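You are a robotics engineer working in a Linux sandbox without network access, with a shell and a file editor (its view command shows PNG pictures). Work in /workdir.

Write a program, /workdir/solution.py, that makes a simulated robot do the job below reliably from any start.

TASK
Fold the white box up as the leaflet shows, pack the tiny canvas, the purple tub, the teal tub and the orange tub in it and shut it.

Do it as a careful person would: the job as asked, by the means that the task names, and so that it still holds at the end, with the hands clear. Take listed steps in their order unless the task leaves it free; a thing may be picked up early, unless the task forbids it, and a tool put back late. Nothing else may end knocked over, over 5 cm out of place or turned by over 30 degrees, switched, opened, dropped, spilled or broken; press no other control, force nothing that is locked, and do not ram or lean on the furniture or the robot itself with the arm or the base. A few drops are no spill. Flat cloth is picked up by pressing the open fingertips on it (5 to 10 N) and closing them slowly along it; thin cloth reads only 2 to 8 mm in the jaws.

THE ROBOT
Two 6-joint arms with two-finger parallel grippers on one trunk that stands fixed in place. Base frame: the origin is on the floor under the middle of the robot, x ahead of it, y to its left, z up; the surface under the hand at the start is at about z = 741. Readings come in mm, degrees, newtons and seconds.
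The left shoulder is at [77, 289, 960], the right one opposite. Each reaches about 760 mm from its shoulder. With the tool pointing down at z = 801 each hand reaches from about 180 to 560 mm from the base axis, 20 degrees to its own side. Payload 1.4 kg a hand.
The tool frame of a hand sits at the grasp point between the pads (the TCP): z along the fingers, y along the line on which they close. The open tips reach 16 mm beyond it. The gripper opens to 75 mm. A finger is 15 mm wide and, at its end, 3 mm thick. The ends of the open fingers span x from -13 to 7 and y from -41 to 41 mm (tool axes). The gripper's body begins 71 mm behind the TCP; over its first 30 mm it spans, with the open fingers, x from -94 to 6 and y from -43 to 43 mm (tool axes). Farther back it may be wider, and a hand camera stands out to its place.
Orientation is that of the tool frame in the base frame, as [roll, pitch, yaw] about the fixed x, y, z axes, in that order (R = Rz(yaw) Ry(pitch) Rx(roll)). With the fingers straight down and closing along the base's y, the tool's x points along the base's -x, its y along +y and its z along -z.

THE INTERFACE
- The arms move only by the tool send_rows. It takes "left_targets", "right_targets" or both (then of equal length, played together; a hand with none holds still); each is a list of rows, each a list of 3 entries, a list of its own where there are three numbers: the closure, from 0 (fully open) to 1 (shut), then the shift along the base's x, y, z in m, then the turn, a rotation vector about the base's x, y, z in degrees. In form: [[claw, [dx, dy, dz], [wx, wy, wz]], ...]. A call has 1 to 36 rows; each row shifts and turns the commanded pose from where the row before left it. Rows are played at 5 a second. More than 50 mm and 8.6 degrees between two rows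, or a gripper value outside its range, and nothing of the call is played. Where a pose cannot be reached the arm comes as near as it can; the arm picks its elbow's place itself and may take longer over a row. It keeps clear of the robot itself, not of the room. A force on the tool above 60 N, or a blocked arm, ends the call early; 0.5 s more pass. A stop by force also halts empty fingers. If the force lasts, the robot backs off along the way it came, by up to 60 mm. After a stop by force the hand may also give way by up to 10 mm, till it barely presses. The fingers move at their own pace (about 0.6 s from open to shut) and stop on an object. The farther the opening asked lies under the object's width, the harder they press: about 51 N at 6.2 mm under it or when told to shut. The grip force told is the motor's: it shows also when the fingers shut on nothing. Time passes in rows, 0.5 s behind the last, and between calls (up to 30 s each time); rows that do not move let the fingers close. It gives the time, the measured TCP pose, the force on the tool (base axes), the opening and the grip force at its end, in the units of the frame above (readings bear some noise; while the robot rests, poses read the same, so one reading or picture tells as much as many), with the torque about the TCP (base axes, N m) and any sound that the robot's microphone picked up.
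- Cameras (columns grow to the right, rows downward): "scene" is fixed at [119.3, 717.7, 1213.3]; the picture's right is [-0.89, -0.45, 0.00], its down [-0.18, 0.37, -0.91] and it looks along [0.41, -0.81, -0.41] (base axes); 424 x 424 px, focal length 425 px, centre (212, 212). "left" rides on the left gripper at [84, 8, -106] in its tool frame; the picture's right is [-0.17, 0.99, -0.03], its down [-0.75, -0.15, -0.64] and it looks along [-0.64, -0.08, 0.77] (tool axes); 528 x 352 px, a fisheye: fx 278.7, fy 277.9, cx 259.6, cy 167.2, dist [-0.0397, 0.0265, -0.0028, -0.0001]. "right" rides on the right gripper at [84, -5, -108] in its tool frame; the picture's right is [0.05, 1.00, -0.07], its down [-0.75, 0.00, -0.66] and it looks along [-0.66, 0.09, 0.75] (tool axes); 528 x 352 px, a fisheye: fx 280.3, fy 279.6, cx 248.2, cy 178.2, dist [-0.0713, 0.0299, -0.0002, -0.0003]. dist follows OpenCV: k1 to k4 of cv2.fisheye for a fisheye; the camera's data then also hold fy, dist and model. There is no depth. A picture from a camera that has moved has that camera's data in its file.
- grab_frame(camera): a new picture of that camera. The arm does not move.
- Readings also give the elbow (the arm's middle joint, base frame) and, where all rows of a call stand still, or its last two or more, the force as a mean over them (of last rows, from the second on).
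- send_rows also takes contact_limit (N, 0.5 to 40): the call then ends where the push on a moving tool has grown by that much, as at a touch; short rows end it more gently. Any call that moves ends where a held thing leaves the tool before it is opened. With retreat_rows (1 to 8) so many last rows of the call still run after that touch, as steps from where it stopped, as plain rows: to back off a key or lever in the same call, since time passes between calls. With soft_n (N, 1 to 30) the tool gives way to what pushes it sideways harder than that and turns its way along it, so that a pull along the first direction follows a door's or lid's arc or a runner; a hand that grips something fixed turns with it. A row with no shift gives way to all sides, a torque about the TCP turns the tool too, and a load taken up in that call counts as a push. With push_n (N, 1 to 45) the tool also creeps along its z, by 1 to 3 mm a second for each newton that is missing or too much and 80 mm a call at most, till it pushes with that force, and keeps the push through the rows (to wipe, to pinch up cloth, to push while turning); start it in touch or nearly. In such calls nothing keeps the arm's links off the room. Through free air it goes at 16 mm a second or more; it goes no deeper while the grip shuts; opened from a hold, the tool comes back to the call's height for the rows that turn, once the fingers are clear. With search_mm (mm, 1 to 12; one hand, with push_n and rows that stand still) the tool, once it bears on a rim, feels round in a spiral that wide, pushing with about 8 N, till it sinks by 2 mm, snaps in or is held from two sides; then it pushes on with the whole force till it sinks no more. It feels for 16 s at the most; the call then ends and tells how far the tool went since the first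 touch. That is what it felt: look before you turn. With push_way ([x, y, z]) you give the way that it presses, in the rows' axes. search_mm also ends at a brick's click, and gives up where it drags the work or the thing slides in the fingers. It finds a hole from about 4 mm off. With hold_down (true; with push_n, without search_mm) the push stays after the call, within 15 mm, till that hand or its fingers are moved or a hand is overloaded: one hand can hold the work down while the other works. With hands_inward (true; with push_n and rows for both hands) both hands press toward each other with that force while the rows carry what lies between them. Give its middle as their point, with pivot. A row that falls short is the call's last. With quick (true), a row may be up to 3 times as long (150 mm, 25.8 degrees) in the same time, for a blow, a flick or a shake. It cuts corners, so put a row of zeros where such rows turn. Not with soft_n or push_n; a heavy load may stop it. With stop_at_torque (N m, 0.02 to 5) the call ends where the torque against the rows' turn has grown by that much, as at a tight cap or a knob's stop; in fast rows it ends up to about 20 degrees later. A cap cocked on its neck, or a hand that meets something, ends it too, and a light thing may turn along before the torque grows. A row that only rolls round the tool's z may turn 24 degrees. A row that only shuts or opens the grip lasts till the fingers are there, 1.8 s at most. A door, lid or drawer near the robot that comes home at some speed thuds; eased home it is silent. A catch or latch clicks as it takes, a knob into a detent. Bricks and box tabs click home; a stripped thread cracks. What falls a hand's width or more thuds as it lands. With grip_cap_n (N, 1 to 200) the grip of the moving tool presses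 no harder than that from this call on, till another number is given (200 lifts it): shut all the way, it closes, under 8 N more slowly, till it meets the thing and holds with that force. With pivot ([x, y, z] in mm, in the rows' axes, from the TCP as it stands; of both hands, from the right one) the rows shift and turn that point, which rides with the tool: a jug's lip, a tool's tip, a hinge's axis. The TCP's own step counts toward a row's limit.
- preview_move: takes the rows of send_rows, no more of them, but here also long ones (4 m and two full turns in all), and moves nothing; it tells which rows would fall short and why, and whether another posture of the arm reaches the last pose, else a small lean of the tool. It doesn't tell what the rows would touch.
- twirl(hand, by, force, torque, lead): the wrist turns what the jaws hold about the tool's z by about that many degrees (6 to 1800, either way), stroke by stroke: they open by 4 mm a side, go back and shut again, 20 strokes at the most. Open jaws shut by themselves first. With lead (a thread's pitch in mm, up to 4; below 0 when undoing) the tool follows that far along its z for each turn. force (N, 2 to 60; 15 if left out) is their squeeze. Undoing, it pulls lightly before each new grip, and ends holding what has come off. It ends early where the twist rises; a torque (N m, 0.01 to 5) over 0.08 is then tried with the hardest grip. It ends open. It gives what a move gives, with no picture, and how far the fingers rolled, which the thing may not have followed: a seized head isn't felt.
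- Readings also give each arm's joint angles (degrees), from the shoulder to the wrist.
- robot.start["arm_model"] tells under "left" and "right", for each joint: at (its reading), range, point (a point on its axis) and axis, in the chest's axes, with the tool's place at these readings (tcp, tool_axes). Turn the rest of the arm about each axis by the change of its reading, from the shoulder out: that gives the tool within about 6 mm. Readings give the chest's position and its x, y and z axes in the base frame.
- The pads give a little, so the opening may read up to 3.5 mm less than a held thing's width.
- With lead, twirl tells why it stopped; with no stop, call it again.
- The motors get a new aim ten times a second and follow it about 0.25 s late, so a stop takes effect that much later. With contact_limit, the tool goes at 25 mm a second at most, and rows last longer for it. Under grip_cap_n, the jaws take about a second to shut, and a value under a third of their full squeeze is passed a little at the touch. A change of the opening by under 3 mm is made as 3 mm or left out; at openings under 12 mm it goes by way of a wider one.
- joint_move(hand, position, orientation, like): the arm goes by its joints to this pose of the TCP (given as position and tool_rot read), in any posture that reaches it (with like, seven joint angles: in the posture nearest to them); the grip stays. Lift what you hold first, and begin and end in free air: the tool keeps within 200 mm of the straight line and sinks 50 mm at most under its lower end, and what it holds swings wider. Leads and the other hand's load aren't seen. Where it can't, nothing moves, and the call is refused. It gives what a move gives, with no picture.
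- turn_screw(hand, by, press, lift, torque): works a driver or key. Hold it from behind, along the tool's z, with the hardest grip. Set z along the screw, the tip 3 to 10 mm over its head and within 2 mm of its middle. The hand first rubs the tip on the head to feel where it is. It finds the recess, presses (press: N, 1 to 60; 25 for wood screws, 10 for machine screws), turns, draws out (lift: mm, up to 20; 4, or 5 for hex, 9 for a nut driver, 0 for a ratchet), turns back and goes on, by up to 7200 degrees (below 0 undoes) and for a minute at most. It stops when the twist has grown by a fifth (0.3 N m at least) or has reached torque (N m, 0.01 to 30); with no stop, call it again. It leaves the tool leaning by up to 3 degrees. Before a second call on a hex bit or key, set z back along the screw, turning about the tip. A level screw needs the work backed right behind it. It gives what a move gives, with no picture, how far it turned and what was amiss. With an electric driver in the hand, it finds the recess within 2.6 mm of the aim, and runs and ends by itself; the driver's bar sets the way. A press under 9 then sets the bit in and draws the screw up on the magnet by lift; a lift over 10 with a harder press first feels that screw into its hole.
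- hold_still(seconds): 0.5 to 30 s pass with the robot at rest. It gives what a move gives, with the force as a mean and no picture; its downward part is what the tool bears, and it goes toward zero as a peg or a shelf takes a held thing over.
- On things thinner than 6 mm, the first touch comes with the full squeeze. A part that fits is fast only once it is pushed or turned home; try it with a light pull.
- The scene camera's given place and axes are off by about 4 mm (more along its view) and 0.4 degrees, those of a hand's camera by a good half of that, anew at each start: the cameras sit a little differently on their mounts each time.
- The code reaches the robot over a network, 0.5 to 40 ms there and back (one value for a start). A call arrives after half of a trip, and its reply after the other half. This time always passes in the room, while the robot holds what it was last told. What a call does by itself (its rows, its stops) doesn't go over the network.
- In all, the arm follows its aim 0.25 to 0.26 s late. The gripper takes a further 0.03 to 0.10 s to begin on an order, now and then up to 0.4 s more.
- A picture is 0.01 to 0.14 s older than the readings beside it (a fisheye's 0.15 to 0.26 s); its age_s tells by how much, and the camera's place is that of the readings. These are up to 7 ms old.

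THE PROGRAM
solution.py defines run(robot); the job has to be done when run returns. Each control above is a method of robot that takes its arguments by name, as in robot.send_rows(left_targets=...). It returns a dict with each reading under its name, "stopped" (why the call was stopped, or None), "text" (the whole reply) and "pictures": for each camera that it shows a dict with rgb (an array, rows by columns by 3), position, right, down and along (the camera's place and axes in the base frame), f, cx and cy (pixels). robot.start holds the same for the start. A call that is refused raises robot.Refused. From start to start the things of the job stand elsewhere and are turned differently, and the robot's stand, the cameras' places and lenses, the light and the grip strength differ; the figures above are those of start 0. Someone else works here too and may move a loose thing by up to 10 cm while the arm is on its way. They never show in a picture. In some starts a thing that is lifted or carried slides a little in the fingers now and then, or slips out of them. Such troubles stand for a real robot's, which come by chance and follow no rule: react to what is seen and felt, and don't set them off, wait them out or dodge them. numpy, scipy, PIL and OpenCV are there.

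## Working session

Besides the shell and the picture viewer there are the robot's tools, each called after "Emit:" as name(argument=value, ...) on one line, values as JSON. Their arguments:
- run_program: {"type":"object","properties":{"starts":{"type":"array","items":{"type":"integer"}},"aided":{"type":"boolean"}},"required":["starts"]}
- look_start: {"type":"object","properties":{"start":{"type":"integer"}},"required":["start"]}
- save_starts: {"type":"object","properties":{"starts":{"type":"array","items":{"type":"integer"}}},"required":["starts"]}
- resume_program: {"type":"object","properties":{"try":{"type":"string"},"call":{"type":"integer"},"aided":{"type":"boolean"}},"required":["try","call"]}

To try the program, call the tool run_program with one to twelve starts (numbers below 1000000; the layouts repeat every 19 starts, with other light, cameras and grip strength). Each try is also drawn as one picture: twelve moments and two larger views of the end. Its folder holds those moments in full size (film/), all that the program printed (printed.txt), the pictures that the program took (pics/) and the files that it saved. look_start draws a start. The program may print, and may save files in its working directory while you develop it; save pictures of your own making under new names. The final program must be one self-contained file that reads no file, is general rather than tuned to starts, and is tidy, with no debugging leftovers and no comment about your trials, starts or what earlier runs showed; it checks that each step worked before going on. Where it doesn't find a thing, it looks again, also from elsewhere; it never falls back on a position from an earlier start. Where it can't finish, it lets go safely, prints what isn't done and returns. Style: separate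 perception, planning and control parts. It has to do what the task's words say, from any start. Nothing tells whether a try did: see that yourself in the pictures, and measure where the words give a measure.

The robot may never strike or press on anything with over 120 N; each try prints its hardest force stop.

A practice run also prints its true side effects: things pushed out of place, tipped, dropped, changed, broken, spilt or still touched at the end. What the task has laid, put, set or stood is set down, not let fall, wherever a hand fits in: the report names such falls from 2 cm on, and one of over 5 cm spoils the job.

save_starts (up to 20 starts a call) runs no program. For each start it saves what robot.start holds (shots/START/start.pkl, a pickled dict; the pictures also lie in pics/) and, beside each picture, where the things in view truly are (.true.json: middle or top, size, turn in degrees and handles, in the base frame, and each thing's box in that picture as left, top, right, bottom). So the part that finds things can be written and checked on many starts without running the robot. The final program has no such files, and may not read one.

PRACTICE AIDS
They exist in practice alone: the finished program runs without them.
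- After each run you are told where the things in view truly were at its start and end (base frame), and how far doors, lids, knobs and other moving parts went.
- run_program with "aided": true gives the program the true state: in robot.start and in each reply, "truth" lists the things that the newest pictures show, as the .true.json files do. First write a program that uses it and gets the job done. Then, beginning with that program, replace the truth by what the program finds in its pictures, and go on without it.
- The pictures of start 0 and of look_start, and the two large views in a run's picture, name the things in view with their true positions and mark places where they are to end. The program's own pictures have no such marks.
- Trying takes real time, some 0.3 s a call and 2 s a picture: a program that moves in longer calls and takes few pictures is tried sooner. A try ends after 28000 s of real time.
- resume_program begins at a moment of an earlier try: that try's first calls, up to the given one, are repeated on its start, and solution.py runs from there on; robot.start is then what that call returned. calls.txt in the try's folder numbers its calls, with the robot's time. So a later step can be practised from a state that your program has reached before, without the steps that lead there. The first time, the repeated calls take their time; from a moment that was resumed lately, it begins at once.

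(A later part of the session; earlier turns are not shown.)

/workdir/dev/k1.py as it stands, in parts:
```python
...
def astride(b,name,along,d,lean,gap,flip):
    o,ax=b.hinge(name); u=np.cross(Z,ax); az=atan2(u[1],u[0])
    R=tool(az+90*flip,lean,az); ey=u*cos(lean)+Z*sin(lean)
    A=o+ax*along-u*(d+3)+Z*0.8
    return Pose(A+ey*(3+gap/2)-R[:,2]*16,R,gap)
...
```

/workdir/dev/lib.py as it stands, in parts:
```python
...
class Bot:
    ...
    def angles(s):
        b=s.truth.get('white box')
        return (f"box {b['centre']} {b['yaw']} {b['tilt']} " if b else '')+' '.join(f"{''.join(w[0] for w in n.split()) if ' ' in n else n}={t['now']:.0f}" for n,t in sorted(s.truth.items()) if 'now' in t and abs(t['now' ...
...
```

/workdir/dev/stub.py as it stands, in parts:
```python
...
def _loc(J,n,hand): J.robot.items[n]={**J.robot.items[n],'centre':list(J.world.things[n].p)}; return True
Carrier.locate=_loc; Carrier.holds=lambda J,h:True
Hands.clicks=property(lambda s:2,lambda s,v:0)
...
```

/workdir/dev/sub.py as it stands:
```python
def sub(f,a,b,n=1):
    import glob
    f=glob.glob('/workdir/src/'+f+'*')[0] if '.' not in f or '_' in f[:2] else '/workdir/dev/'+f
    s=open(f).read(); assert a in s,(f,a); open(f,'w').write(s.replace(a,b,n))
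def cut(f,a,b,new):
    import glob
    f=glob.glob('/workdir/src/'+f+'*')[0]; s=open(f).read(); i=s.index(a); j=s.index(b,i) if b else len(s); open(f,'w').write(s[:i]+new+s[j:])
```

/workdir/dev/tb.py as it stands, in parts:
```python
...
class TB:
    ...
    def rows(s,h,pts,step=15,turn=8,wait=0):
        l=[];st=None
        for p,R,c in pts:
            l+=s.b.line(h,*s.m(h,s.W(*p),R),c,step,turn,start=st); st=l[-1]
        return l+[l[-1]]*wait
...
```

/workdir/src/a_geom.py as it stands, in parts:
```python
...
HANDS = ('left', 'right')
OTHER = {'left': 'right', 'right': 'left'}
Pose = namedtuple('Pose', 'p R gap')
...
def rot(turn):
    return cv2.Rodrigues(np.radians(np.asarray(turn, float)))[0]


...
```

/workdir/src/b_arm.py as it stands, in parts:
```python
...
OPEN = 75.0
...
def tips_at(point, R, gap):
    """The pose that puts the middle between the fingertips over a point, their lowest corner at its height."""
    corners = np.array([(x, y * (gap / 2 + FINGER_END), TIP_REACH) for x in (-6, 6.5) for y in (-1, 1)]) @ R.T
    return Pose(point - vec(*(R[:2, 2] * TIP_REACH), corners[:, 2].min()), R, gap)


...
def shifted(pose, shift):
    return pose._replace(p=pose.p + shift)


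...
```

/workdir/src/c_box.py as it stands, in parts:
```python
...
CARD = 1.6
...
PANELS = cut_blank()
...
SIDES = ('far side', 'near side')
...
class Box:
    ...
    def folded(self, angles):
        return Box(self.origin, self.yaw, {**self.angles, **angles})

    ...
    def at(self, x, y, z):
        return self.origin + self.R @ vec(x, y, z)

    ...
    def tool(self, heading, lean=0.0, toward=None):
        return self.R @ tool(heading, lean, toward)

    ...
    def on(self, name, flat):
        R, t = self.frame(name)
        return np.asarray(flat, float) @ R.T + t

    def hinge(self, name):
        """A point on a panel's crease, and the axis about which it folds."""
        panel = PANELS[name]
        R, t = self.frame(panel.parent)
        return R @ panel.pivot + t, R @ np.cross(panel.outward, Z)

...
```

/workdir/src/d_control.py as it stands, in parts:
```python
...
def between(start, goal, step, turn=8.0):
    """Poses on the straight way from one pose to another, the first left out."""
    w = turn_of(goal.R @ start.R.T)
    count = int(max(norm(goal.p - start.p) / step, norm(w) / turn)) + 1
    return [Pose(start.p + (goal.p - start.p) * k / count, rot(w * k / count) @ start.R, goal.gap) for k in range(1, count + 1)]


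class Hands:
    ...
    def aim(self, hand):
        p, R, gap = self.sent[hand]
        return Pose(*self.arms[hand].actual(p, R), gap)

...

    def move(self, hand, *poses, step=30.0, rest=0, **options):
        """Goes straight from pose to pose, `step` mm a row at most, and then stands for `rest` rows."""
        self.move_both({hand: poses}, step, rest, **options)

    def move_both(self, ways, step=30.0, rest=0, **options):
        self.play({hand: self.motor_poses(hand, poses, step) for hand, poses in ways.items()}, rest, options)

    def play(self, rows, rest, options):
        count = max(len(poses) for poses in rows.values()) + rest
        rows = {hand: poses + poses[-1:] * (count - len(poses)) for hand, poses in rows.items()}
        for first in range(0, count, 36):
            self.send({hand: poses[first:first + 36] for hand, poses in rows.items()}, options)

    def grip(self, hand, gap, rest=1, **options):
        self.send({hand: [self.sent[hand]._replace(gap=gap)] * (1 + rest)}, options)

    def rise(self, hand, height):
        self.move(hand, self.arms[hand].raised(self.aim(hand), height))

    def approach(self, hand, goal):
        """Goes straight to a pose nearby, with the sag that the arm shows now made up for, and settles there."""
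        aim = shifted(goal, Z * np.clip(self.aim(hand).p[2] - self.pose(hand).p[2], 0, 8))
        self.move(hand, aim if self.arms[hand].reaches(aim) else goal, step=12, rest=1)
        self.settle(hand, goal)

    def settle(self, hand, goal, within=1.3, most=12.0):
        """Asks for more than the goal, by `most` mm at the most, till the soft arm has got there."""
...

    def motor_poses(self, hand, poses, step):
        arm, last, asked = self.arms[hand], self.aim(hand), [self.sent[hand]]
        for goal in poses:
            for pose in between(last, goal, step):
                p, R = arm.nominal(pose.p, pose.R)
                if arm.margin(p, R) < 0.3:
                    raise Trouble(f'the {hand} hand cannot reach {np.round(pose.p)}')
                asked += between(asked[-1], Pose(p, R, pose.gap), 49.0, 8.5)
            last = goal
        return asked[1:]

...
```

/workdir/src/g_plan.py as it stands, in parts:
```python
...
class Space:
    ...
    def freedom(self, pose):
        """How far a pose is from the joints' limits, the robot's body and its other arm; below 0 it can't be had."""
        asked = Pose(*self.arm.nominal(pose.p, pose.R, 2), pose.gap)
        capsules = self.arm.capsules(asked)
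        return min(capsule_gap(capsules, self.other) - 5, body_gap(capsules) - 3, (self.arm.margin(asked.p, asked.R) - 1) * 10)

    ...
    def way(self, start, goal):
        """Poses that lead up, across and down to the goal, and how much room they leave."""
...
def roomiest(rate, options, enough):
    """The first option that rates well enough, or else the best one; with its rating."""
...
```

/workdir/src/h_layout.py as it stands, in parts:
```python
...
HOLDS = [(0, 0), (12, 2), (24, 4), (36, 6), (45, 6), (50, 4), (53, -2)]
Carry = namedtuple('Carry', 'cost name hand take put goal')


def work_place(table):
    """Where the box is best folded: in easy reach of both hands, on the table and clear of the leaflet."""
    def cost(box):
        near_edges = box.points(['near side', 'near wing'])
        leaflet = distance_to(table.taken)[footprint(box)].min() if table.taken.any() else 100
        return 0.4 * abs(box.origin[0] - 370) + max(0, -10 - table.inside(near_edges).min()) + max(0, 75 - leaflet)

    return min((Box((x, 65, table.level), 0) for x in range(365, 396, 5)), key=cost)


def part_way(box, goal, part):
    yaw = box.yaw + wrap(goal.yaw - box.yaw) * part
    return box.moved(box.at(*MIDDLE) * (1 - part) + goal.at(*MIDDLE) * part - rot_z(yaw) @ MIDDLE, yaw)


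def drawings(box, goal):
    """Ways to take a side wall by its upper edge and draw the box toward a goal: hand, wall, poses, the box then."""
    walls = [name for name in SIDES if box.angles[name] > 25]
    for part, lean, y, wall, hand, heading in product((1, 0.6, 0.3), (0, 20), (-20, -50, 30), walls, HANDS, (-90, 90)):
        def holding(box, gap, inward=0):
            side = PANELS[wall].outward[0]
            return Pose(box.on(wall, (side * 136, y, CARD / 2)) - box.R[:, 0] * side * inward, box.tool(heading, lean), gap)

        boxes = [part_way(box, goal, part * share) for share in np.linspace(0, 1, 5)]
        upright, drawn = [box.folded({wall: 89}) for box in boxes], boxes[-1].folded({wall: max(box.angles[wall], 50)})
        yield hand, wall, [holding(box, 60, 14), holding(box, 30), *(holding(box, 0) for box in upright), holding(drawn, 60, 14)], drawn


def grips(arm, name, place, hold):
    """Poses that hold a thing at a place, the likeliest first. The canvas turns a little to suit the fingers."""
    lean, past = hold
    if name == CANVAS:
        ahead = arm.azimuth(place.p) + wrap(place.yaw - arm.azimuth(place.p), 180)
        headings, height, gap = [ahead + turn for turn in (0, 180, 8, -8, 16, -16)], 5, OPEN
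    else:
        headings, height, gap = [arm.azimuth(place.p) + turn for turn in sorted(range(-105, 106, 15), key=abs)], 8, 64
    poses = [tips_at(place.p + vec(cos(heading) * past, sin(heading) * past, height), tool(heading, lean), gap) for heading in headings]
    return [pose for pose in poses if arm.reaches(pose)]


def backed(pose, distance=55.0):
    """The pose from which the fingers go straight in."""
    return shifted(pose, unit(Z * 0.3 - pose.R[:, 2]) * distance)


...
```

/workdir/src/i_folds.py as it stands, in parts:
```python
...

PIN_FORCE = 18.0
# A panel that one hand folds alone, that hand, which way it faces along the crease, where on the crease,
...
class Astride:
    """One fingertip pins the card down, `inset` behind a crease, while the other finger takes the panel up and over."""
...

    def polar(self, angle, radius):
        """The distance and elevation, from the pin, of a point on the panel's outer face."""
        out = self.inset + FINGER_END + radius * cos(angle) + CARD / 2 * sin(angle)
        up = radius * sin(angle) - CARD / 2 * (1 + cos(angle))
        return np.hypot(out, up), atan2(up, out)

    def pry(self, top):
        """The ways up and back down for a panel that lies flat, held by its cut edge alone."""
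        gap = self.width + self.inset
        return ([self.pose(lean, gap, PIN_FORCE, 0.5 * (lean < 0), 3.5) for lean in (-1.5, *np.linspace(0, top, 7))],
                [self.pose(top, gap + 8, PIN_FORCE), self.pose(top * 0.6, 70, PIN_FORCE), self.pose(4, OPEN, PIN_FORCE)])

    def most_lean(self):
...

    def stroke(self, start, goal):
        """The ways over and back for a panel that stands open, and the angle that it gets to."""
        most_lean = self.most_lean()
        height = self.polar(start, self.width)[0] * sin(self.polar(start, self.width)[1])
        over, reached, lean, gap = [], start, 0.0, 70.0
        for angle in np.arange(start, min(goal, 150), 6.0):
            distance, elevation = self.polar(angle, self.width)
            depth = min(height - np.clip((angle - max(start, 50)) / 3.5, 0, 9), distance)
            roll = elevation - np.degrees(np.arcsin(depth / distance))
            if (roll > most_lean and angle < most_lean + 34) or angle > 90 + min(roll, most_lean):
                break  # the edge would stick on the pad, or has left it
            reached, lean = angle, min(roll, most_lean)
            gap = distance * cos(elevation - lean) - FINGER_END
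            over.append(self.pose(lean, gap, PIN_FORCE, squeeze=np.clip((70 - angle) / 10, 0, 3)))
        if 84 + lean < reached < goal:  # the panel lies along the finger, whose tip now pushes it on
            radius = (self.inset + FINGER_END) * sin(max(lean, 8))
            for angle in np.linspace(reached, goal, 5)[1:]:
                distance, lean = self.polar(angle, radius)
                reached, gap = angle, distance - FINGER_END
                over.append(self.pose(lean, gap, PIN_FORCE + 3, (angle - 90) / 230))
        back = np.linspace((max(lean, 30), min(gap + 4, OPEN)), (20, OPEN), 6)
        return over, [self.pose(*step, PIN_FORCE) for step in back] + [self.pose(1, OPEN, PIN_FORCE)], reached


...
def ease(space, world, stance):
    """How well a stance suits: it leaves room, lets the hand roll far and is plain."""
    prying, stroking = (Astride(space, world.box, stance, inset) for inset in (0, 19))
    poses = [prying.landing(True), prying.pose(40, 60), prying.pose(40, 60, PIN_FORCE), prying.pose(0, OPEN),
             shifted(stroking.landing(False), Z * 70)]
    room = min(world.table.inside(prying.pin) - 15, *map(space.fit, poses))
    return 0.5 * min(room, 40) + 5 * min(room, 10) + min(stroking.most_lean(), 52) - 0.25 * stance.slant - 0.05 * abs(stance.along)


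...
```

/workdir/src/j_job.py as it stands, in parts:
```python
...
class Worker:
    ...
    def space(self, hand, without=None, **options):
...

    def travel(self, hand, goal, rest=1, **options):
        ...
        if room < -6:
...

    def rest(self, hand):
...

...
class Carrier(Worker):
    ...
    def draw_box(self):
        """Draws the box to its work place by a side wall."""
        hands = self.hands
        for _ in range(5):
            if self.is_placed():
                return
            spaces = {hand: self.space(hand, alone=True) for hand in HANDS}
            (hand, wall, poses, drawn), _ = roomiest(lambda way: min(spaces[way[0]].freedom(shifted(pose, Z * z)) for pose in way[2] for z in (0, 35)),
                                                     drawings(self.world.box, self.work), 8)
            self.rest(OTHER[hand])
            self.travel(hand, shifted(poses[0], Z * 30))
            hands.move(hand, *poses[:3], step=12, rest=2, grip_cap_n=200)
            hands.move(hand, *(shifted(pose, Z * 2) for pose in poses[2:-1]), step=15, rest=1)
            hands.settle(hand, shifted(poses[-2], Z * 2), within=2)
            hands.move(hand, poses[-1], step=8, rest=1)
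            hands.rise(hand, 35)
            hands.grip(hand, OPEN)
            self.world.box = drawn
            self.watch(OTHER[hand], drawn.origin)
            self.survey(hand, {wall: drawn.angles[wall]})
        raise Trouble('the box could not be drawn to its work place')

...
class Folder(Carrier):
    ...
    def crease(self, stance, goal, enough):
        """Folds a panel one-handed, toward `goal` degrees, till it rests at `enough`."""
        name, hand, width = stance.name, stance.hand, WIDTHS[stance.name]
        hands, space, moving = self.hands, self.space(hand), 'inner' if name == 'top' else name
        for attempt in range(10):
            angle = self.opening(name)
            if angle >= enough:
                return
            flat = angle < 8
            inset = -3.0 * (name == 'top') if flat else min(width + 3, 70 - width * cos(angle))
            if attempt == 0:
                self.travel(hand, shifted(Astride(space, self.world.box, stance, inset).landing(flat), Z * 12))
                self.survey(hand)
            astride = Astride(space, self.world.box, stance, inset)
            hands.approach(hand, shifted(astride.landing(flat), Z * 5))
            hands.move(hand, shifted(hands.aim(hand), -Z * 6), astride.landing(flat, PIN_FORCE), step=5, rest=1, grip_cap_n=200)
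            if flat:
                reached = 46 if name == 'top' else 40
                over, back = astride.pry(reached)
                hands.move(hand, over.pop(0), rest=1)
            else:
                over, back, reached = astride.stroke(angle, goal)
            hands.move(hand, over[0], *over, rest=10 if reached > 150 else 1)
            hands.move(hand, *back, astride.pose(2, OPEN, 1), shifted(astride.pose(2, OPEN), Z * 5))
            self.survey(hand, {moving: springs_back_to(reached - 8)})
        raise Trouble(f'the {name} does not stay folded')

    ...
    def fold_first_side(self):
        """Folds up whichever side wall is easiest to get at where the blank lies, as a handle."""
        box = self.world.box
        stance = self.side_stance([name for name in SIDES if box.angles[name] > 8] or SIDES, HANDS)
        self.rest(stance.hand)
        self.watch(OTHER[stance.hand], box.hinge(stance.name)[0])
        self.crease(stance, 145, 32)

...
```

```bash
cd /workdir/dev && ./L | grep -v approach:
```

```text
== 7
look_round #0 t0 | work 370,65,740 box 266,-152,740
make_room #30 t60 | purp l0 481,-2>564,200 c0 off 0,0,0 e0,0 | tiny r0 505,-187>456,-388 c0 off 5,0,0 e-5,1 | oran r36 535,27>348,-400 c4 off -4,2,0 e3,-3
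fold_first_side #81 t155 | * fs r -45 0 28 | s26 266,-152/-37 e0,0 
#92 k28 crease:1580 r 141.6,44.5,-2.2 78.7,44.4,0.6 g59.9/60 f0 F-1,1,30 fs=0 ns=-0
#94 k29 crease:1584 r 134.8,44.6,-2.0 78.9,44.2,0.6 g52.9/48 f21 F2,-2,29 fs=0 ns=-0
#96 k30 crease:1587 r 126.7,42.9,38.2 88.4,43.0,4.6 g47.9/48 f1 F0,1,21 fs=42 ns=-0
#98 k31 crease:1588 r 161.0,46.3,9.2 83.0,46.1,6.5 g75.0/75 f0 F-1,0,0 fs=13 ns=-0 | s34 267,-153/-37 e0,0 fs=13 
#106 k36 crease:1580 r 142.1,43.2,0.6 64.1,43.2,0.9 g75.0/75 f0 F1,0,32 fs=13 ns=-0
#108 k37 crease:1587 r 126.0,43.3,30.2 66.1,43.2,1.8 g63.3/63 f0 F-1,-2,25 fs=49 ns=0
#110 k38 crease:1588 r 142.9,45.5,8.0 64.9,45.2,5.7 g75.0/75 f0 F1,1,0 fs=20 ns=0 | s41 267,-153/-37 e0,1 fs=20 
#118 k43 crease:1580 r 137.9,42.9,0.2 59.9,42.7,1.2 g75.0/75 f0 F1,1,30 fs=20 ns=0
#120 k44 crease:1587 r 123.2,42.5,30.1 63.9,42.3,1.9 g62.7/62 f0 F-1,-1,22 fs=54 ns=0
#122 k45 crease:1588 r 140.1,44.9,8.6 63.4,44.8,6.2 g73.8/75 f0 F1,0,-2 fs=23 ns=0 | s48 267,-153/-37 e-1,1 fs=23 
#132 k50 crease:1580 r 136.5,42.8,0.6 59.9,42.7,1.1 g73.6/75 f0 F0,-1,31 fs=23 ns=0
#134 k51 crease:1587 r 118.4,32.7,30.2 93.9,32.5,15.9 g25.3/14 f54 F-4,0,46 fs=67 ns=0
#136 k52 crease:1588 r 164.3,41.0,7.4 86.9,45.8,5.0 g74.6/75 f0 F0,1,0 fs=25 ns=0 | s55 244,-143/-33 e0,0 fs=25 
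#144 k57 crease:1580 r 138.3,42.2,1.0 60.7,42.3,1.4 g74.6/75 f0 F-1,0,30 fs=25 ns=0
#146 k58 crease:1587 r 118.9,32.0,29.5 93.3,31.7,15.1 g26.3/15 f52 F-2,3,44 fs=66 ns=0
#148 k59 crease:1588 r 163.2,38.3,7.8 85.5,42.8,5.8 g74.9/75 f0 F2,0,-1 fs=31 ns=0 | s62 224,-133/-30 e1,0 fs=31 
#156 k64 crease:1580 r 134.2,42.2,-0.1 56.4,42.3,0.7 g74.8/75 f0 F1,0,33 fs=31 ns=0
#158 k65 crease:1587 r 118.6,33.0,29.2 93.1,32.8,15.0 g26.2/16 f50 F-2,2,45 fs=67 ns=0 | #159 ['the right forearm leant on something, up to 4 N']
#160 k66 crease:1588 r 160.8,39.3,5.5 83.1,44.6,6.4 g74.9/75 f0 F0,0,0 fs=33 ns=0 | s69 204,-125/-26 e0,1 fs=33 
draw_box #163 t236 | s72 357,62/2 e0,-1 fs=50 | s75 360,66/0 e-1,-2 fs=51 | s78 362,65/0 e-1,-1 fs=51 
calibrate #203 t304
fold_sides #229 t357 | * ns l 0 24 52 | s93 361,66/0 e0,-1 | #241 ["left hand out of reach, approached as far as the arm can: row 5 (row 5: the arm would meet the robot's body; short by 6.0 mm and 1.0 degrees)"]
ERR #241 k93 Trouble('a move ended early: out of reach') fold_sides:1628 _cr2:1897 crease:1588 move:429 move_both:432 play:438 _sd:1915 send:495
== 11
look_round #0 t0 | work 370,65,747 box 375,137,747 orange tub
make_room #33 t67 | purp l0 558,153>564,200 c1 off 0,1,0 e0,1 | teal r24 563,-133>576,-136 c2 off -2,0,0 e2,-1
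fold_first_side #83 t152 | * fs l 0 0 56 | s28 375,137/2 e0,-2 
#94 k30 crease:1580 l 81.2,-0.6,-0.6 143.9,-0.6,-1.9 g59.8/60 f0 F4,0,23 fs=0 ns=-0
#96 k31 crease:1584 l 81.3,-1.3,-0.1 136.9,-1.4,-2.0 g52.6/48 f21 F2,0,23 fs=0 ns=-0
#98 k32 crease:1587 l 86.5,0.2,0.7 125.5,0.3,33.1 g47.7/48 f5 F0,-2,22 fs=41 ns=0
#100 k33 crease:1588 l 87.9,0.3,6.7 165.8,-0.0,10.3 g75.0/75 f0 F-2,1,0 fs=13 ns=0 | s36 373,137/2 e1,-3 fs=13 
#109 k38 crease:1580 l 64.3,-0.5,0.2 142.2,-0.4,0.8 g74.9/75 f0 F2,-3,22 fs=13 ns=0
#111 k39 crease:1587 l 84.3,-1.6,0.8 118.3,-1.8,48.2 g55.4/57 f0 F4,0,17 fs=32 ns=0
#113 k40 crease:1588 l 86.3,-1.6,7.8 164.0,-2.6,10.7 g74.8/75 f0 F0,0,-1 fs=23 ns=0 | s43 352,135/2 e1,-3 fs=23 
#122 k45 crease:1580 l 60.8,-0.7,0.9 138.6,-0.9,0.6 g74.8/75 f0 F0,-1,22 fs=23 ns=0
#124 k46 crease:1587 l 81.1,4.1,27.8 90.4,4.2,45.4 g16.9/12 f26 F-6,0,37 fs=97 ns=0
#126 k47 crease:1588 l 80.2,3.4,7.3 157.6,1.2,10.3 g74.5/75 f0 F-2,1,0 fs=50 ns=0 | s50 335,127/4 e1,-1 fs=50 
draw_box #129 t204 | s53 362,67/1 e-2,-2 fs=55 | s56 359,67/2 e-1,-2 fs=55 | s59 361,64/2 e-1,-2 fs=55 | s62 361,67/1 e-1,-2 fs=55 
calibrate #177 t276
fold_sides #203 t329 | * ns l 0 24 52 | s77 361,66/1 e-1,-2 | #214 ["left hand out of reach, approached as far as the arm can: row 5 (row 5: the arm would meet the robot's body; short by 4.0 mm and 1.0 degrees)"]
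ERR #214 k77 Trouble('a move ended early: out of reach') fold_sides:1628 _cr2:1897 crease:1588 move:429 move_both:432 play:438 _sd:1915 send:495
== 15
look_round #0 t0 | work 395,65,742 box 479,24,742
make_room #33 t66 | teal r36 666,-136>624,-268 c4 off 5,-1,0 e-4,-1 | oran l36 668,209>612,224 c4 off 0,1,0 e1,-2 | purp r45 664,-50>576,-340 c4 off 10,0,0 e-4,1 | tiny l45 661,31>528,-4 c4 off 1,-2,2 e-1,2 | tiny r24 528,-4>492,-388 c2 off 37,382,2 e2,1 | tiny r24 531,-5>492,-388 c2 off -2,1,0 e1,-2
fold_first_side #145 t257 | * ns r -45 24 32 | s38 482,24/-5 e-2,1 
#158 k40 crease:1580 r -85.9,-38.9,1.7 -148.4,-39.0,0.3 g59.6/60 f0 F1,0,20 fs=0 ns=0
#160 k41 crease:1584 r -87.3,-39.0,1.4 -141.5,-38.9,0.2 g51.2/48 f16 F-2,-1,22 fs=0 ns=0
#162 k42 crease:1587 r -94.0,-37.2,1.9 -132.6,-38.0,33.8 g47.1/48 f0 F-1,1,20 fs=0 ns=3
#164 k43 crease:1588 r -93.6,-39.0,7.7 -171.6,-40.0,10.4 g75.0/75 f0 F0,-1,0 fs=0 ns=10 | s46 491,24/-6 e-1,0 ns=10 
#172 k48 crease:1580 r -70.5,-43.0,-0.2 -148.5,-43.0,0.5 g75.0/75 f0 F0,0,20 fs=0 ns=10
#174 k49 crease:1587 r -68.2,-40.9,2.0 -124.0,-40.5,35.5 g62.1/62 f0 F0,1,19 fs=0 ns=52
#176 k50 crease:1588 r -67.8,-40.0,7.9 -145.6,-40.1,10.4 g74.8/75 f0 F1,2,-1 fs=0 ns=22 | s53 492,27/-6 e-1,0 ns=22 
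#183 k55 crease:1580 r -67.2,-42.1,-0.3 -145.0,-41.9,0.4 g74.8/75 f0 F-1,0,20 fs=0 ns=22
#185 k56 crease:1587 r -101.1,-41.5,19.9 -118.4,-41.6,29.7 g16.9/14 f35 F-1,-2,40 fs=0 ns=73
#187 k57 crease:1588 r -101.1,-38.8,7.9 -179.1,-39.2,9.2 g75.0/75 f0 F0,0,1 fs=0 ns=11 | s60 534,26/-5 e-42,1 ns=11(+11) LOST
#195 k62 crease:1580 r -81.0,-41.7,0.2 -159.0,-40.3,0.5 g75.0/75 f0 F-1,1,20 fs=0 ns=21
#197 k63 crease:1587 r -78.8,-41.8,1.4 -138.4,-40.3,29.4 g62.9/63 f0 F2,0,22 fs=0 ns=21
ERR #197 k63 Trouble('the right hand cannot reach [459. -18. 750.]') fold_first_side:1622 _cr2:1897 crease:1588 move:429 move_both:432 motor_poses:470
```

```bash
cd /workdir/dev && cat x1.py | cut -c1-220 | head -30; ls ../runs | sed -n 36,60p | tr '\n' ' '; grep -h -E "top|closed|side" ../runs/044*/log.txt ../runs/044*/printed.txt 2>/dev/null | cut -c1-170 | head -40
```

```text
START=11; RESUME=(52,507)
def main(d,H):
    d.only=['back','lid','flap']
    b=d.look(); h=Rr; arm=H.arms[h]
    def P(t,lean,gap,F=(0,0)):
        R=b.tool(0,lean,90); c=b.at(*t); return arm.pressing(Pose(c-R@vec(0,gap/2+1.5,16),R,gap),b.R@vec(0,*F),c)
    def go(bk,l,r,lean,gap,F,left=None,servo=.6):
        t=lid_T(bk,l,r,2); H.move_both({h:[P(t+bias,lean,gap,F)],**({L:[left]} if left else {})},step=10,rest=1); p=H.pose(h); err=t-b.local(p.p+p.R@vec(0,p.gap/2+1.5,16)); bias[:]=np.clip(bias+servo*err,-8,8)
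        d.look(Rr,L,tag=f'{bk,l} err {err} Fz {H.force(h)[2]}')
        if H.force(h)[2]>25 or d.r.tilt>15: raise Trouble('jam')
    def Q(y,z,lean=45):
        R=b.tool(-90,lean,-90); return Pose(b.at(0,y,z)-R[:,2]*16,R,60)
    def T(f,r=24,off=4,**k):
        q=b.local(d.r.box.folded({'flap':f,**k}).on('flap',(0,-283.8-r,0))); return Q(q[1]+off,q[2]-4)
    p=H.aim(h); bias=b.local(p.p)-b.local(P(lid_T(91,52,50,2),45,60,(1.5,-2)).p); log(bias)
    H.move(L,Q(125,45),T(60,off=25),T(85),step=10,rest=1); d.look(Rr,L,tag='tuck'); t=T(105); H.move(L,t,rest=1); H.settle(L,t,within=1.5); d.say(L,'tuck'); d.look(Rr,L,tag='tuck'); bl=H.aim(L).p-t.p
    go(92,62,50,35,54,(3,-1),shifted(T(104,back=89,lid=64),bl),0); go(92,71,50,30,54,(3,-2),shifted(T(104,back=90,lid=71),bl),0); go(91,80,50,25,54,(3,-2),shifted(T(104,back=90,lid=79),bl),0); H.move(L,Q(110,70)); d.look
    H.move(h,H.aim(h),rest=25)
    H.grip(h,75); unpress(H,h,30); d.look(h,L,tag='30'); H.move(h,shifted(H.aim(h),vec(0,-60,110)),rest=25); d.look(h,L,'scene',tag='rest'); d.r.hold_still(seconds=20); d.look(h,L,'scene',tag='rest')
035_start11 036_start11 037_start11 038_start11 039_start11 040_start11 041_start11 042_start11 043_start11 044_start11 045_start11 046_start11 047_start11 048_start11 049_start11 050_start11 051_start11 052_start11 053_start11 054_start0 054_start1 054_start10 054_start13 054_start15 054_start16    [11 #313] top [371.1  65.4 747. ] 3.0  
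   [12 #318] closed gap 50.3 f 12.2 Fz 19 pin [2.3 0.6] [371.   64.6 747. ] 3.0 inner=1 
   [13 #320] top gap 49.3 f 6.6 Fz 16 pin [6.8 3.4] [371.   64.6 747. ] 3.0 top=3 inner=45 
   [14 #322] open gap 75.0 f 0.1 Fz -1 pin [1.  7.2] [370.8  64.6 747. ] 2.8 top=-2 inner=14 
   [17 #332] top 165 1.7 [-2.3  3.2  8.2] [362.7  62.  747. ] -1.8 fs=94 fbe=158 ns=87 
   [20 #341] top 165 1.1 [1.2 6.2 0.9] [366.1  61.7 747. ] 0.6 fs=91 fbe=88 ns=88 nbe=164 
   [22 #347]  [365.8  61.6 747. ] 1.0 top=1 inner=14 fs=91 ffe=-13 ns=88 nfe=-8 
   [23 #352] far front ear [365.9  61.6 747. ] 0.9 top=1 inner=14 ffe=-13 nfe=-8 
   [24 #356] top 158 2.0 [-2.8  0.9  8.5] [360.   63.6 747. ] 2.7 front=3 fs=92 ffe=155 TILT 3
   [27 #365] top 158 1.0 [ 0.4 -0.6 -0.7] [359.9  64.6 747. ] 2.7 ns=90 nfe=158 
   [29 #371]  [358.8  65.6 747. ] 2.6 top=1 ffe=85 ns=88 nfe=86 
   [30 #375] front [358.8  65.7 747. ] 2.7 top=1 inner=14 fs=90 ffe=85 ns=88 nfe=86 
   [31 #385] (90, 60) err [-1.1  0.6  0.9] Fz 3.5 [358.5  65.2 747. ] 2.5 front=90 top=14 inner=47 fs=87 ffe=90 ns=87 nfe=90 
   [32 #389] (90, 88) err [-0.7 -2.5  0.1] Fz 3.1 [358.5  65.1 747. ] 2.5 front=88 top=14 inner=77 fs=87 ffe=90 ns=87 nfe=90 
   [33 #392] (90, 112) err [-0.4 -3.4  0.2] Fz 1.7 [358.5  65.1 747. ] 2.6 front=89 top=13 inner=105 fs=87 ffe=90 ns=87 nfe=90 
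   [34 #395] (90, 140) err [ 0.  -0.2 -0.8] Fz 2.3 [358.7  65.3 747. ] 2.6 front=90 top=10 inner=131 fs=87 ffe=90 ns=87 nfe=90 
#396 ['stopped in row 5 (left hand): the held thing left the tool; the commanded pose is now the measured one']
   [35 #399] lean [-1.2  0.1  1.9] 5.9 [358.3  65.8 747. ] 2.6 front=90 top=53 inner=126 fs=88 ffe=90 ns=88 nfe=90 
   [36 #401] 10 [-57.4  73.9  26.2] [ 5.3 -0.5 21.5] 6.0 [358.1  65.7 747. ] 2.8 front=90 top=56 inner=124 fs=88 ffe=90 ns=88 nfe=90 
   [37 #403] 3 [-58.6  74.6  23.1] [ 2.9 -0.1 28.1] 6.3 [358.1  65.7 747. ] 2.8 front=90 top=73 inner=108 fs=89 ffe=90 ns=89 nfe=90 
   [38 #405] -3 [-59.7  75.4  20.4] [-0.3 -0.1 32.8] 6.4 [358.1  65.6 747. ] 2.8 front=90 top=89 inner=92 fs=89 ffe=90 ns=89 nfe=90 
   [40 #410] rest [358.6  66.2 747. ] 2.5 front=90 top=88 inner=91 fs=89 ns=89 nfe=90 
   [41 #412]  [358.3  66.2 747. ] 2.5 front=90 top=88 inner=91 fs=89 ns=89 nfe=90 
   [44 #419]  [358.   67.4 747. ] 2.2 front=90 top=88 inner=92 fs=89 fbe=87 ns=89 nfe=90 nbe=90 
```

```bash
cd /workdir/dev && grep -h -E "top \[.*gap" ../runs/0{39,40,41,42,43,45}*/log.txt | cut -c1-150 | head -40; grep -n "def main" -A8 ../runs/042*/solution.py | cut -c1-260; python3 sheet.py 59:11 "[37,38,45]" 1
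```

```text
702:def main(d,H): front(d,H)
```

View /workdir/v/s.png

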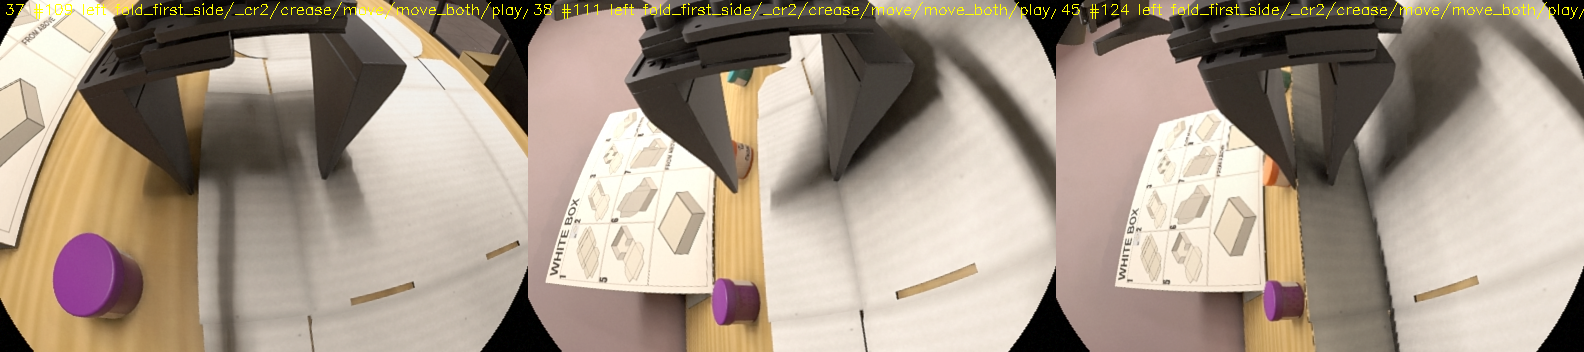

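```bash
cd /workdir/dev && sed -i 's/^def _loc(J,n,hand).*/def _loc(J,n,hand): J.robot.items[n]={**J.robot.items[n],"centre":list(J.world.things[n].p)}; return J.world.things[n]/; s/Carrier.locate=/Carrier.spot=/' stub.py && ./rs 59 11 fold_first_side "UNTIL='fold_first_side';TRACE=['slow'];PICS=True;SHOW=['far side']
_mv=Hands.move
def slow(H,h,ps,k):
    for p in ps: _mv(H,h,p,**k)
def _m(H,h,*ps,**k):
    if len(ps)>10 and k.get('rest') and 'step' not in k: slow(H,h,ps[1:],k)
    else: _mv(H,h,*ps,**k)
Hands.move=_m"
```

```text
call 83
```

Emit:
resume_program(try="059_start11", call=83, aided=true)

```text
start 11: the program ran to its end; ended at 195 s after 51 calls; force stops 0; side effects: kit box is still touched; picture: runs/060_start11/film.png
truly, at the start (base frame, mm): white box middle [379.0, 136.0, 748.0], turned -178.0 degrees; tiny canvas middle [520.0, -329.0, 756.0], turned -7.0 degrees; white box inside top [380.0, 135.0, 749.0], turned -178.0 degrees; purple tub middle [561.0, 151.0, 763.0], turned 79.0 degrees; teal tub middle [564.0, -135.0, 763.0], turned 59.0 degrees; orange tub middle [572.0, 44.0, 763.0], turned -57.0 degrees; white box right side middle [267.0, 133.0, 748.0], turned to -0.0 degrees (shut 90.0, open 0.0); white box right back ear middle [271.0, 28.0, 748.0], turned to 0.0 degrees (shut 90.0, open 0.0); white box back wall middle [382.0, 30.0, 748.0], turned to -0.0 degrees (shut 90.0, open 0.0); white box right front ear middle [265.0, 239.0, 748.0], turned to -0.0 degrees (shut 90.0, open 0.0); white box front wall middle [376.0, 242.0, 748.0], turned to -0.0 degrees (shut 90.0, open 0.0); white box right lid wing middle [283.0, -78.0, 748.0], turned to 0.0 degrees (shut 90.0, open 0.0); white box lid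 flap middle [388.0, -170.0, 748.0], turned to 0.0 degrees (shut 90.0, open 0.0); white box wall top middle [376.0, 270.0, 748.0], turned to -0.0 degrees (shut 90.0, open 0.0); white box lid middle [385.0, -72.0, 748.0], turned to 0.0 degrees (shut 90.0, open 0.0); white box left side middle [492.0, 139.0, 748.0], turned to -0.0 degrees (shut 90.0, open 0.0)
truly, at the end (base frame, mm): white box middle [370.0, 136.0, 748.0], turned -178.0 degrees; tiny canvas middle [520.0, -329.0, 756.0], turned -7.0 degrees; white box inside top [370.0, 135.0, 749.0], turned -178.0 degrees; purple tub middle [568.0, 199.0, 763.0], turned 85.0 degrees; teal tub middle [577.0, -138.0, 763.0], turned 59.0 degrees; orange tub middle [572.0, 44.0, 763.0], turned -57.0 degrees; white box left side middle [478.0, 140.0, 762.0], turned to 32.6 degrees (shut 90.0, open 0.0); white box left back ear middle [482.0, 35.0, 762.0], turned to 0.3 degrees (shut 90.0, open 0.0); white box left front ear middle [474.0, 247.0, 762.0], turned to 0.1 degrees (shut 90.0, open 0.0); white box back wall middle [374.0, 31.0, 748.0], turned to 0.0 degrees (shut 90.0, open 0.0); white box front wall middle [367.0, 242.0, 748.0], turned to 0.1 degrees (shut 90.0, open 0.0); white box wall top middle [366.0, 270.0, 748.0], turned to -0.0 degrees (shut 90.0, open 0.0); white box inner wall middle [365.0, 298.0, 748.0], turned to -0.0 degrees (shut 90.0, open 0.0); white box left lid wing middle [481.0, -71.0, 748.0], turned to 0.0 degrees (shut 90.0, open 0.0); white box lid middle [378.0, -71.0, 748.0], turned to 0.0 degrees (shut 90.0, open 0.0); white box right side middle [258.0, 132.0, 748.0], turned to 0.0 degrees (shut 90.0, open 0.0)
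truly, parts that move: white box right side turns from 90 (shut) to 0 (open) degrees: -0 at the start, -0 to -0 on the way, 0 at the end; white box right back ear turns from 90 (shut) to 0 (open) degrees: 0 at the start, 0 to 0.1 on the way, 0.1 at the end; white box back wall turns from 90 (shut) to 0 (open) degrees: -0 at the start, -0 to 0.1 on the way, 0 at the end; white box right front ear turns from 90 (shut) to 0 (open) degrees: -0 at the start, -0 to -0 on the way, -0 at the end; white box front wall turns from 90 (shut) to 0 (open) degrees: -0 at the start, -0 to 0.2 on the way, 0.1 at the end; white box right lid wing turns from 90 (shut) to 0 (open) degrees: 0 at the start, 0 to 0 on the way, 0 at the end; white box lid flap turns from 90 (shut) to 0 (open) degrees: 0 at the start, 0 to 0 on the way, 0 at the end; white box wall top turns from 90 (shut) to 0 (open) degrees: -0 at the start, -0 to -0 on the way, -0 at the end
```

```bash
cd /workdir/dev && ./L
```

```text
== 11
fold_first_side #83 t152 | * fs l 0 0 56 | s3 375,137/2 e0,-2 | s6 372,137/2 e0,-3 fs=13 
#105 k7 slow:1931 l 63.2,0.5,0.3 135.6,0.7,-0.0 g69.4/67 f14 F0,-1,22 fs=13
#107 k8 slow:1931 l 63.6,0.0,0.3 135.4,0.1,5.6 g69.0/67 f11 F2,-1,24 fs=19
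#109 k9 slow:1931 l 63.8,0.0,-0.1 134.5,0.0,10.2 g68.5/66 f13 F1,-2,24 fs=25
#111 k10 slow:1931 l 63.9,-0.1,-0.1 132.9,-0.1,15.0 g67.6/65 f11 F0,0,24 fs=31
#113 k11 slow:1931 l 64.7,-0.7,-0.2 131.4,-0.6,19.7 g66.6/64 f11 F1,0,24 fs=36
#115 k12 slow:1931 l 64.4,-1.2,0.3 128.4,-1.3,24.5 g65.4/63 f10 F-1,-1,22 fs=42
#117 k13 slow:1931 l 64.1,-0.9,-0.2 125.0,-1.1,27.8 g64.0/63 f8 F0,-1,21 fs=48
#119 k14 slow:1931 l 64.6,-0.8,0.1 120.9,-0.8,33.4 g62.4/62 f0 F0,-1,20 fs=56
#121 k15 slow:1931 l 64.3,-1.4,0.1 116.0,-1.4,38.6 g61.5/61 f0 F2,1,19 fs=62
#123 k16 slow:1931 l 66.1,-2.0,1.0 112.1,-1.9,43.2 g59.4/60 f6 F4,0,15 fs=63
#127 k18 slow:1931 l 65.7,1.3,-3.9 105.9,0.6,40.2 g56.7/59 f0 F-3,1,26 fs=33
#127 k18 slow:1931 r 124.1,-241.7,183.6 46.1,-238.9,183.1 g75.0/75 f0 F-2,-1,0 fs=33
#128 k19 slow:1931 l 65.7,1.3,-3.9 105.9,0.6,40.2 g56.7/59 f0 F-3,1,26 fs=33
#130 k20 slow:1931 l 66.0,-0.2,-1.8 100.5,-0.8,46.7 g56.6/57 f0 F0,0,24 fs=33 | s23 366,138/2 e0,-2 fs=33 
END #134 t195 real 56
```

```bash
cd /workdir/dev && python3 - <<'E'
from sub import *
sub('i',"angle < most_lean + 34","angle < most_lean + 50")
sub('i',"self.pose(top * 0.6, 70, PIN_FORCE), self.pose(4, OPEN, PIN_FORCE)])","self.pose(top * 0.6, gap + 10, PIN_FORCE), *self.leaving(gap + 10)])")
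sub('i',"for step in back] + [self.pose(1, OPEN, PIN_FORCE)], reached","for step in back] + self.leaving(OPEN), reached")
sub('i',"    def polar(self",'''    def leaving(self, gap):
        return [self.pose(3, gap, PIN_FORCE), self.pose(3, gap, 1), shifted(self.pose(3, gap), Z * 5)]

    def polar(self''')
sub('i',"depth = min(height - np.clip((angle - max(start, 50)) / 3.5, 0, 9), distance)","depth = min(height - np.clip((angle - max(start, 50)) / 3.5, 0, np.clip(height - 10, 0, 9)), distance)")
sub('i',"prying.pose(0, OPEN),\n","*prying.leaving(62),\n")
sub('i',"PIN_FORCE = 18.0","PIN_FORCE = 20.0")
sub('j',"""            hands.move(hand, over[0], *over, rest=10 if reached > 150 else 1)
            hands.move(hand, *back, astride.pose(2, OPEN, 1), shifted(astride.pose(2, OPEN), Z * 5))
""","""            hands.move(hand, over[0], *over, turn=2.5, rest=10 if reached > 150 else 1)  # a quick roll would lift the pin
            hands.move(hand, *back, turn=5)
""")
sub('j',"self.crease(stance, 145, 32)","self.crease(stance, 145, 2 + Astride(self.space(stance.hand), box, stance, 19).most_lean() / 2)")
sub('d',"def move(self, hand, *poses, step=30.0, rest=0, **options):","def move(self, hand, *poses, **options):")
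sub('d',"""        \"\"\"Goes straight from pose to pose, `step` mm a row at most, and then stands for `rest` rows.\"\"\"
        self.move_both({hand: poses}, step, rest, **options)""","        self.move_both({hand: poses}, **options)")
sub('d',"""step=30.0, rest=0, **options):
        self.play({hand: self.motor_poses(hand, poses, step)""","""step=30.0, turn=8.0, rest=0, **options):
        \"\"\"Goes straight from pose to pose, by `step` mm and `turn` degrees a row at most, then stands for `rest` rows.\"\"\"
        self.play({hand: self.motor_poses(hand, poses, step, turn)""")
sub('d',"def motor_poses(self, hand, poses, step):","def motor_poses(self, hand, poses, step, turn):")
sub('d',"between(last, goal, step):","between(last, goal, step, turn):")
cut('h',"def drawings(box, goal):","def grips(",'''def at_wall(box, wall, y, R, gap=0.0, roll=0.0):
    """The fingers round a side wall's upper edge, rolled outward for a low wall, the outer one close to the card."""
    side, M = PANELS[wall].outward[0], rot(-roll * box.hinge(wall)[1])
    pose = Pose(box.on(wall, (side * 136, y, CARD / 2)) - M @ box.R[:, 0] * side * max(gap / 2 - 12, 0), M @ R, gap)
    return shifted(pose, -pose.R[:, 2] * max(tips_at(box.at(0, 0, 4), pose.R, gap).p[2] - pose.p[2], 0))


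def drawings(box, goal):
    """Ways to take a side wall by its upper edge and draw the box toward a goal."""
    walls = [name for name in SIDES if box.angles[name] > 12]
    for part, rolled, lean, y, wall, hand, heading in product((1, 0.6, 0.3), (48, 33), (0, 20), (-20, -50, 30), walls, HANDS, (-90, 90)):
        def holding(box, angle, *shape):
            return at_wall(box.folded({wall: angle}), wall, y, box.tool(heading, lean), *shape)

        angle, boxes = box.angles[wall], [part_way(box, goal, part * share) for share in np.linspace(0, 1, 5)]
        roll, drawn = np.clip(rolled - angle, 0, 30), boxes[-1].folded({wall: max(angle, 50)})
        take = [holding(box, angle, gap, roll) for gap in (56, 24, 0)]
        draw = [holding(box, 89) for box in boxes[:-1]] + [holding(drawn, 67 + drawn.angles[wall] / 4)]  # let go, it springs back
        yield Drawing(hand, wall, take, [shifted(pose, Z * 2) for pose in draw], holding(drawn, drawn.angles[wall], 56), drawn)


''')
sub('h',"Carry = namedtuple('Carry', 'cost name hand take put goal')\n","Carry = namedtuple('Carry', 'cost name hand take put goal')\nDrawing = namedtuple('Drawing', 'hand wall take draw leave box')\n")
cut('j',"            (hand, wall, poses, drawn), _ = roomiest(","            hands.rise(hand, 35)\n            hands.grip(hand, OPEN)\n            self.world.box = drawn","""            (hand, wall, take, draw, leave, drawn), _ = roomiest(
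                lambda way: min(spaces[way.hand].freedom(shifted(pose, Z * z)) for pose in [*way.take, *way.draw, way.leave] for z in (0, 35)),
                drawings(self.world.box, self.work), 12)
            self.rest(OTHER[hand])
            self.travel(hand, backed(take[0], 30))
            hands.approach(hand, take[0])
            extra = hands.aim(hand).p - take[0].p
            hands.move(hand, *(shifted(pose, extra) for pose in take), step=8, rest=2, grip_cap_n=200)
            hands.move(hand, *draw, step=15, rest=1)
            hands.settle(hand, draw[-1], within=2)
            hands.move(hand, leave, step=8, rest=1)
""")
sub('h',"abs(box.origin[0] - 370)","abs(box.origin[0] - 380)")
sub('h',"range(365, 396, 5)","range(370, 396, 5)")
E
./dr | sed -E 's/\| (purp|teal|tiny|oran)[^|]*//g; s/\| \* top.*flap r 0 0 5.//'; ./mk y.py
```

```text
0 | calls | 328 | work 395,65,741 box 419,14,741 | * fs l -45 24 56 | * ns l 0 24 44 | * fs l -45 0 56  | END #328 t0 real 21
1 | calls | 327 | work 370,65,750 box 263,86,750 | * fs l 45 0 40 | * ns l 0 12 44 | * fs l -45 0 56  | END #327 t0 real 21
2 | calls | 100 | work 385,65,749 box 409,265,749 | * fs l -45 0 56 | * ns l 45 0 36 | ERR #100 k0 Trouble('the near side does not stay folded') fold_sides:1643 _cr2:1912 crease:1605
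4 | calls | 328 | work 380,65,741 box 393,187,741 | * ns l 0 0 48 | * ns l 0 0 36 | * fs l 0 0 56  | END #328 t0 real 16
5 | calls | 320 | work 380,65,733 box 395,99,733 | * fs l 0 0 56 | * ns l 0 12 44 | * fs l -45 0 56  | END #320 t0 real 12
7 | calls | 320 | work 380,65,742 box 257,-149,742 | * fs r -45 0 28 | * ns l 0 12 40 | * fs l -45 0 56  | END #320 t0 real 15
9 | calls | 315 | work 395,65,745 box 419,12,745 | * fs r 0 24 56 | * ns l 0 24 44 | * fs l -45 0 56  | END #315 t0 real 17
10 | calls | 328 | work 395,65,733 box 406,57,733 | * fs l -45 12 56 | * ns l 0 24 44 | * fs l -45 0 56  | END #328 t0 real 18
13 | calls | 331 | work 380,65,737 box 336,-132,737 | * fs r 0 0 56 | * ns l 0 12 44 | * fs l -45 0 56  | END #331 t0 real 16
15 | calls | 340 | work 395,65,743 box 472,23,743 | * ns r -45 24 36 | * ns l 0 0 32 | * fs l -45 0 56  | END #340 t0 real 16
16 | calls | 124 | work 370,65,743 box 272,103,743 | * fs l 0 0 40 | * ns l 0 0 36 | ERR #124 k0 Trouble('the near side does not stay folded') fold_sides:1643 _cr2:1912 crease:1605
17 | calls | 319 | work 380,65,737 box 394,122,737 | * fs l 0 0 56 | * ns l 0 12 44 | * fs l -45 0 56  | END #319 t0 real 13
```

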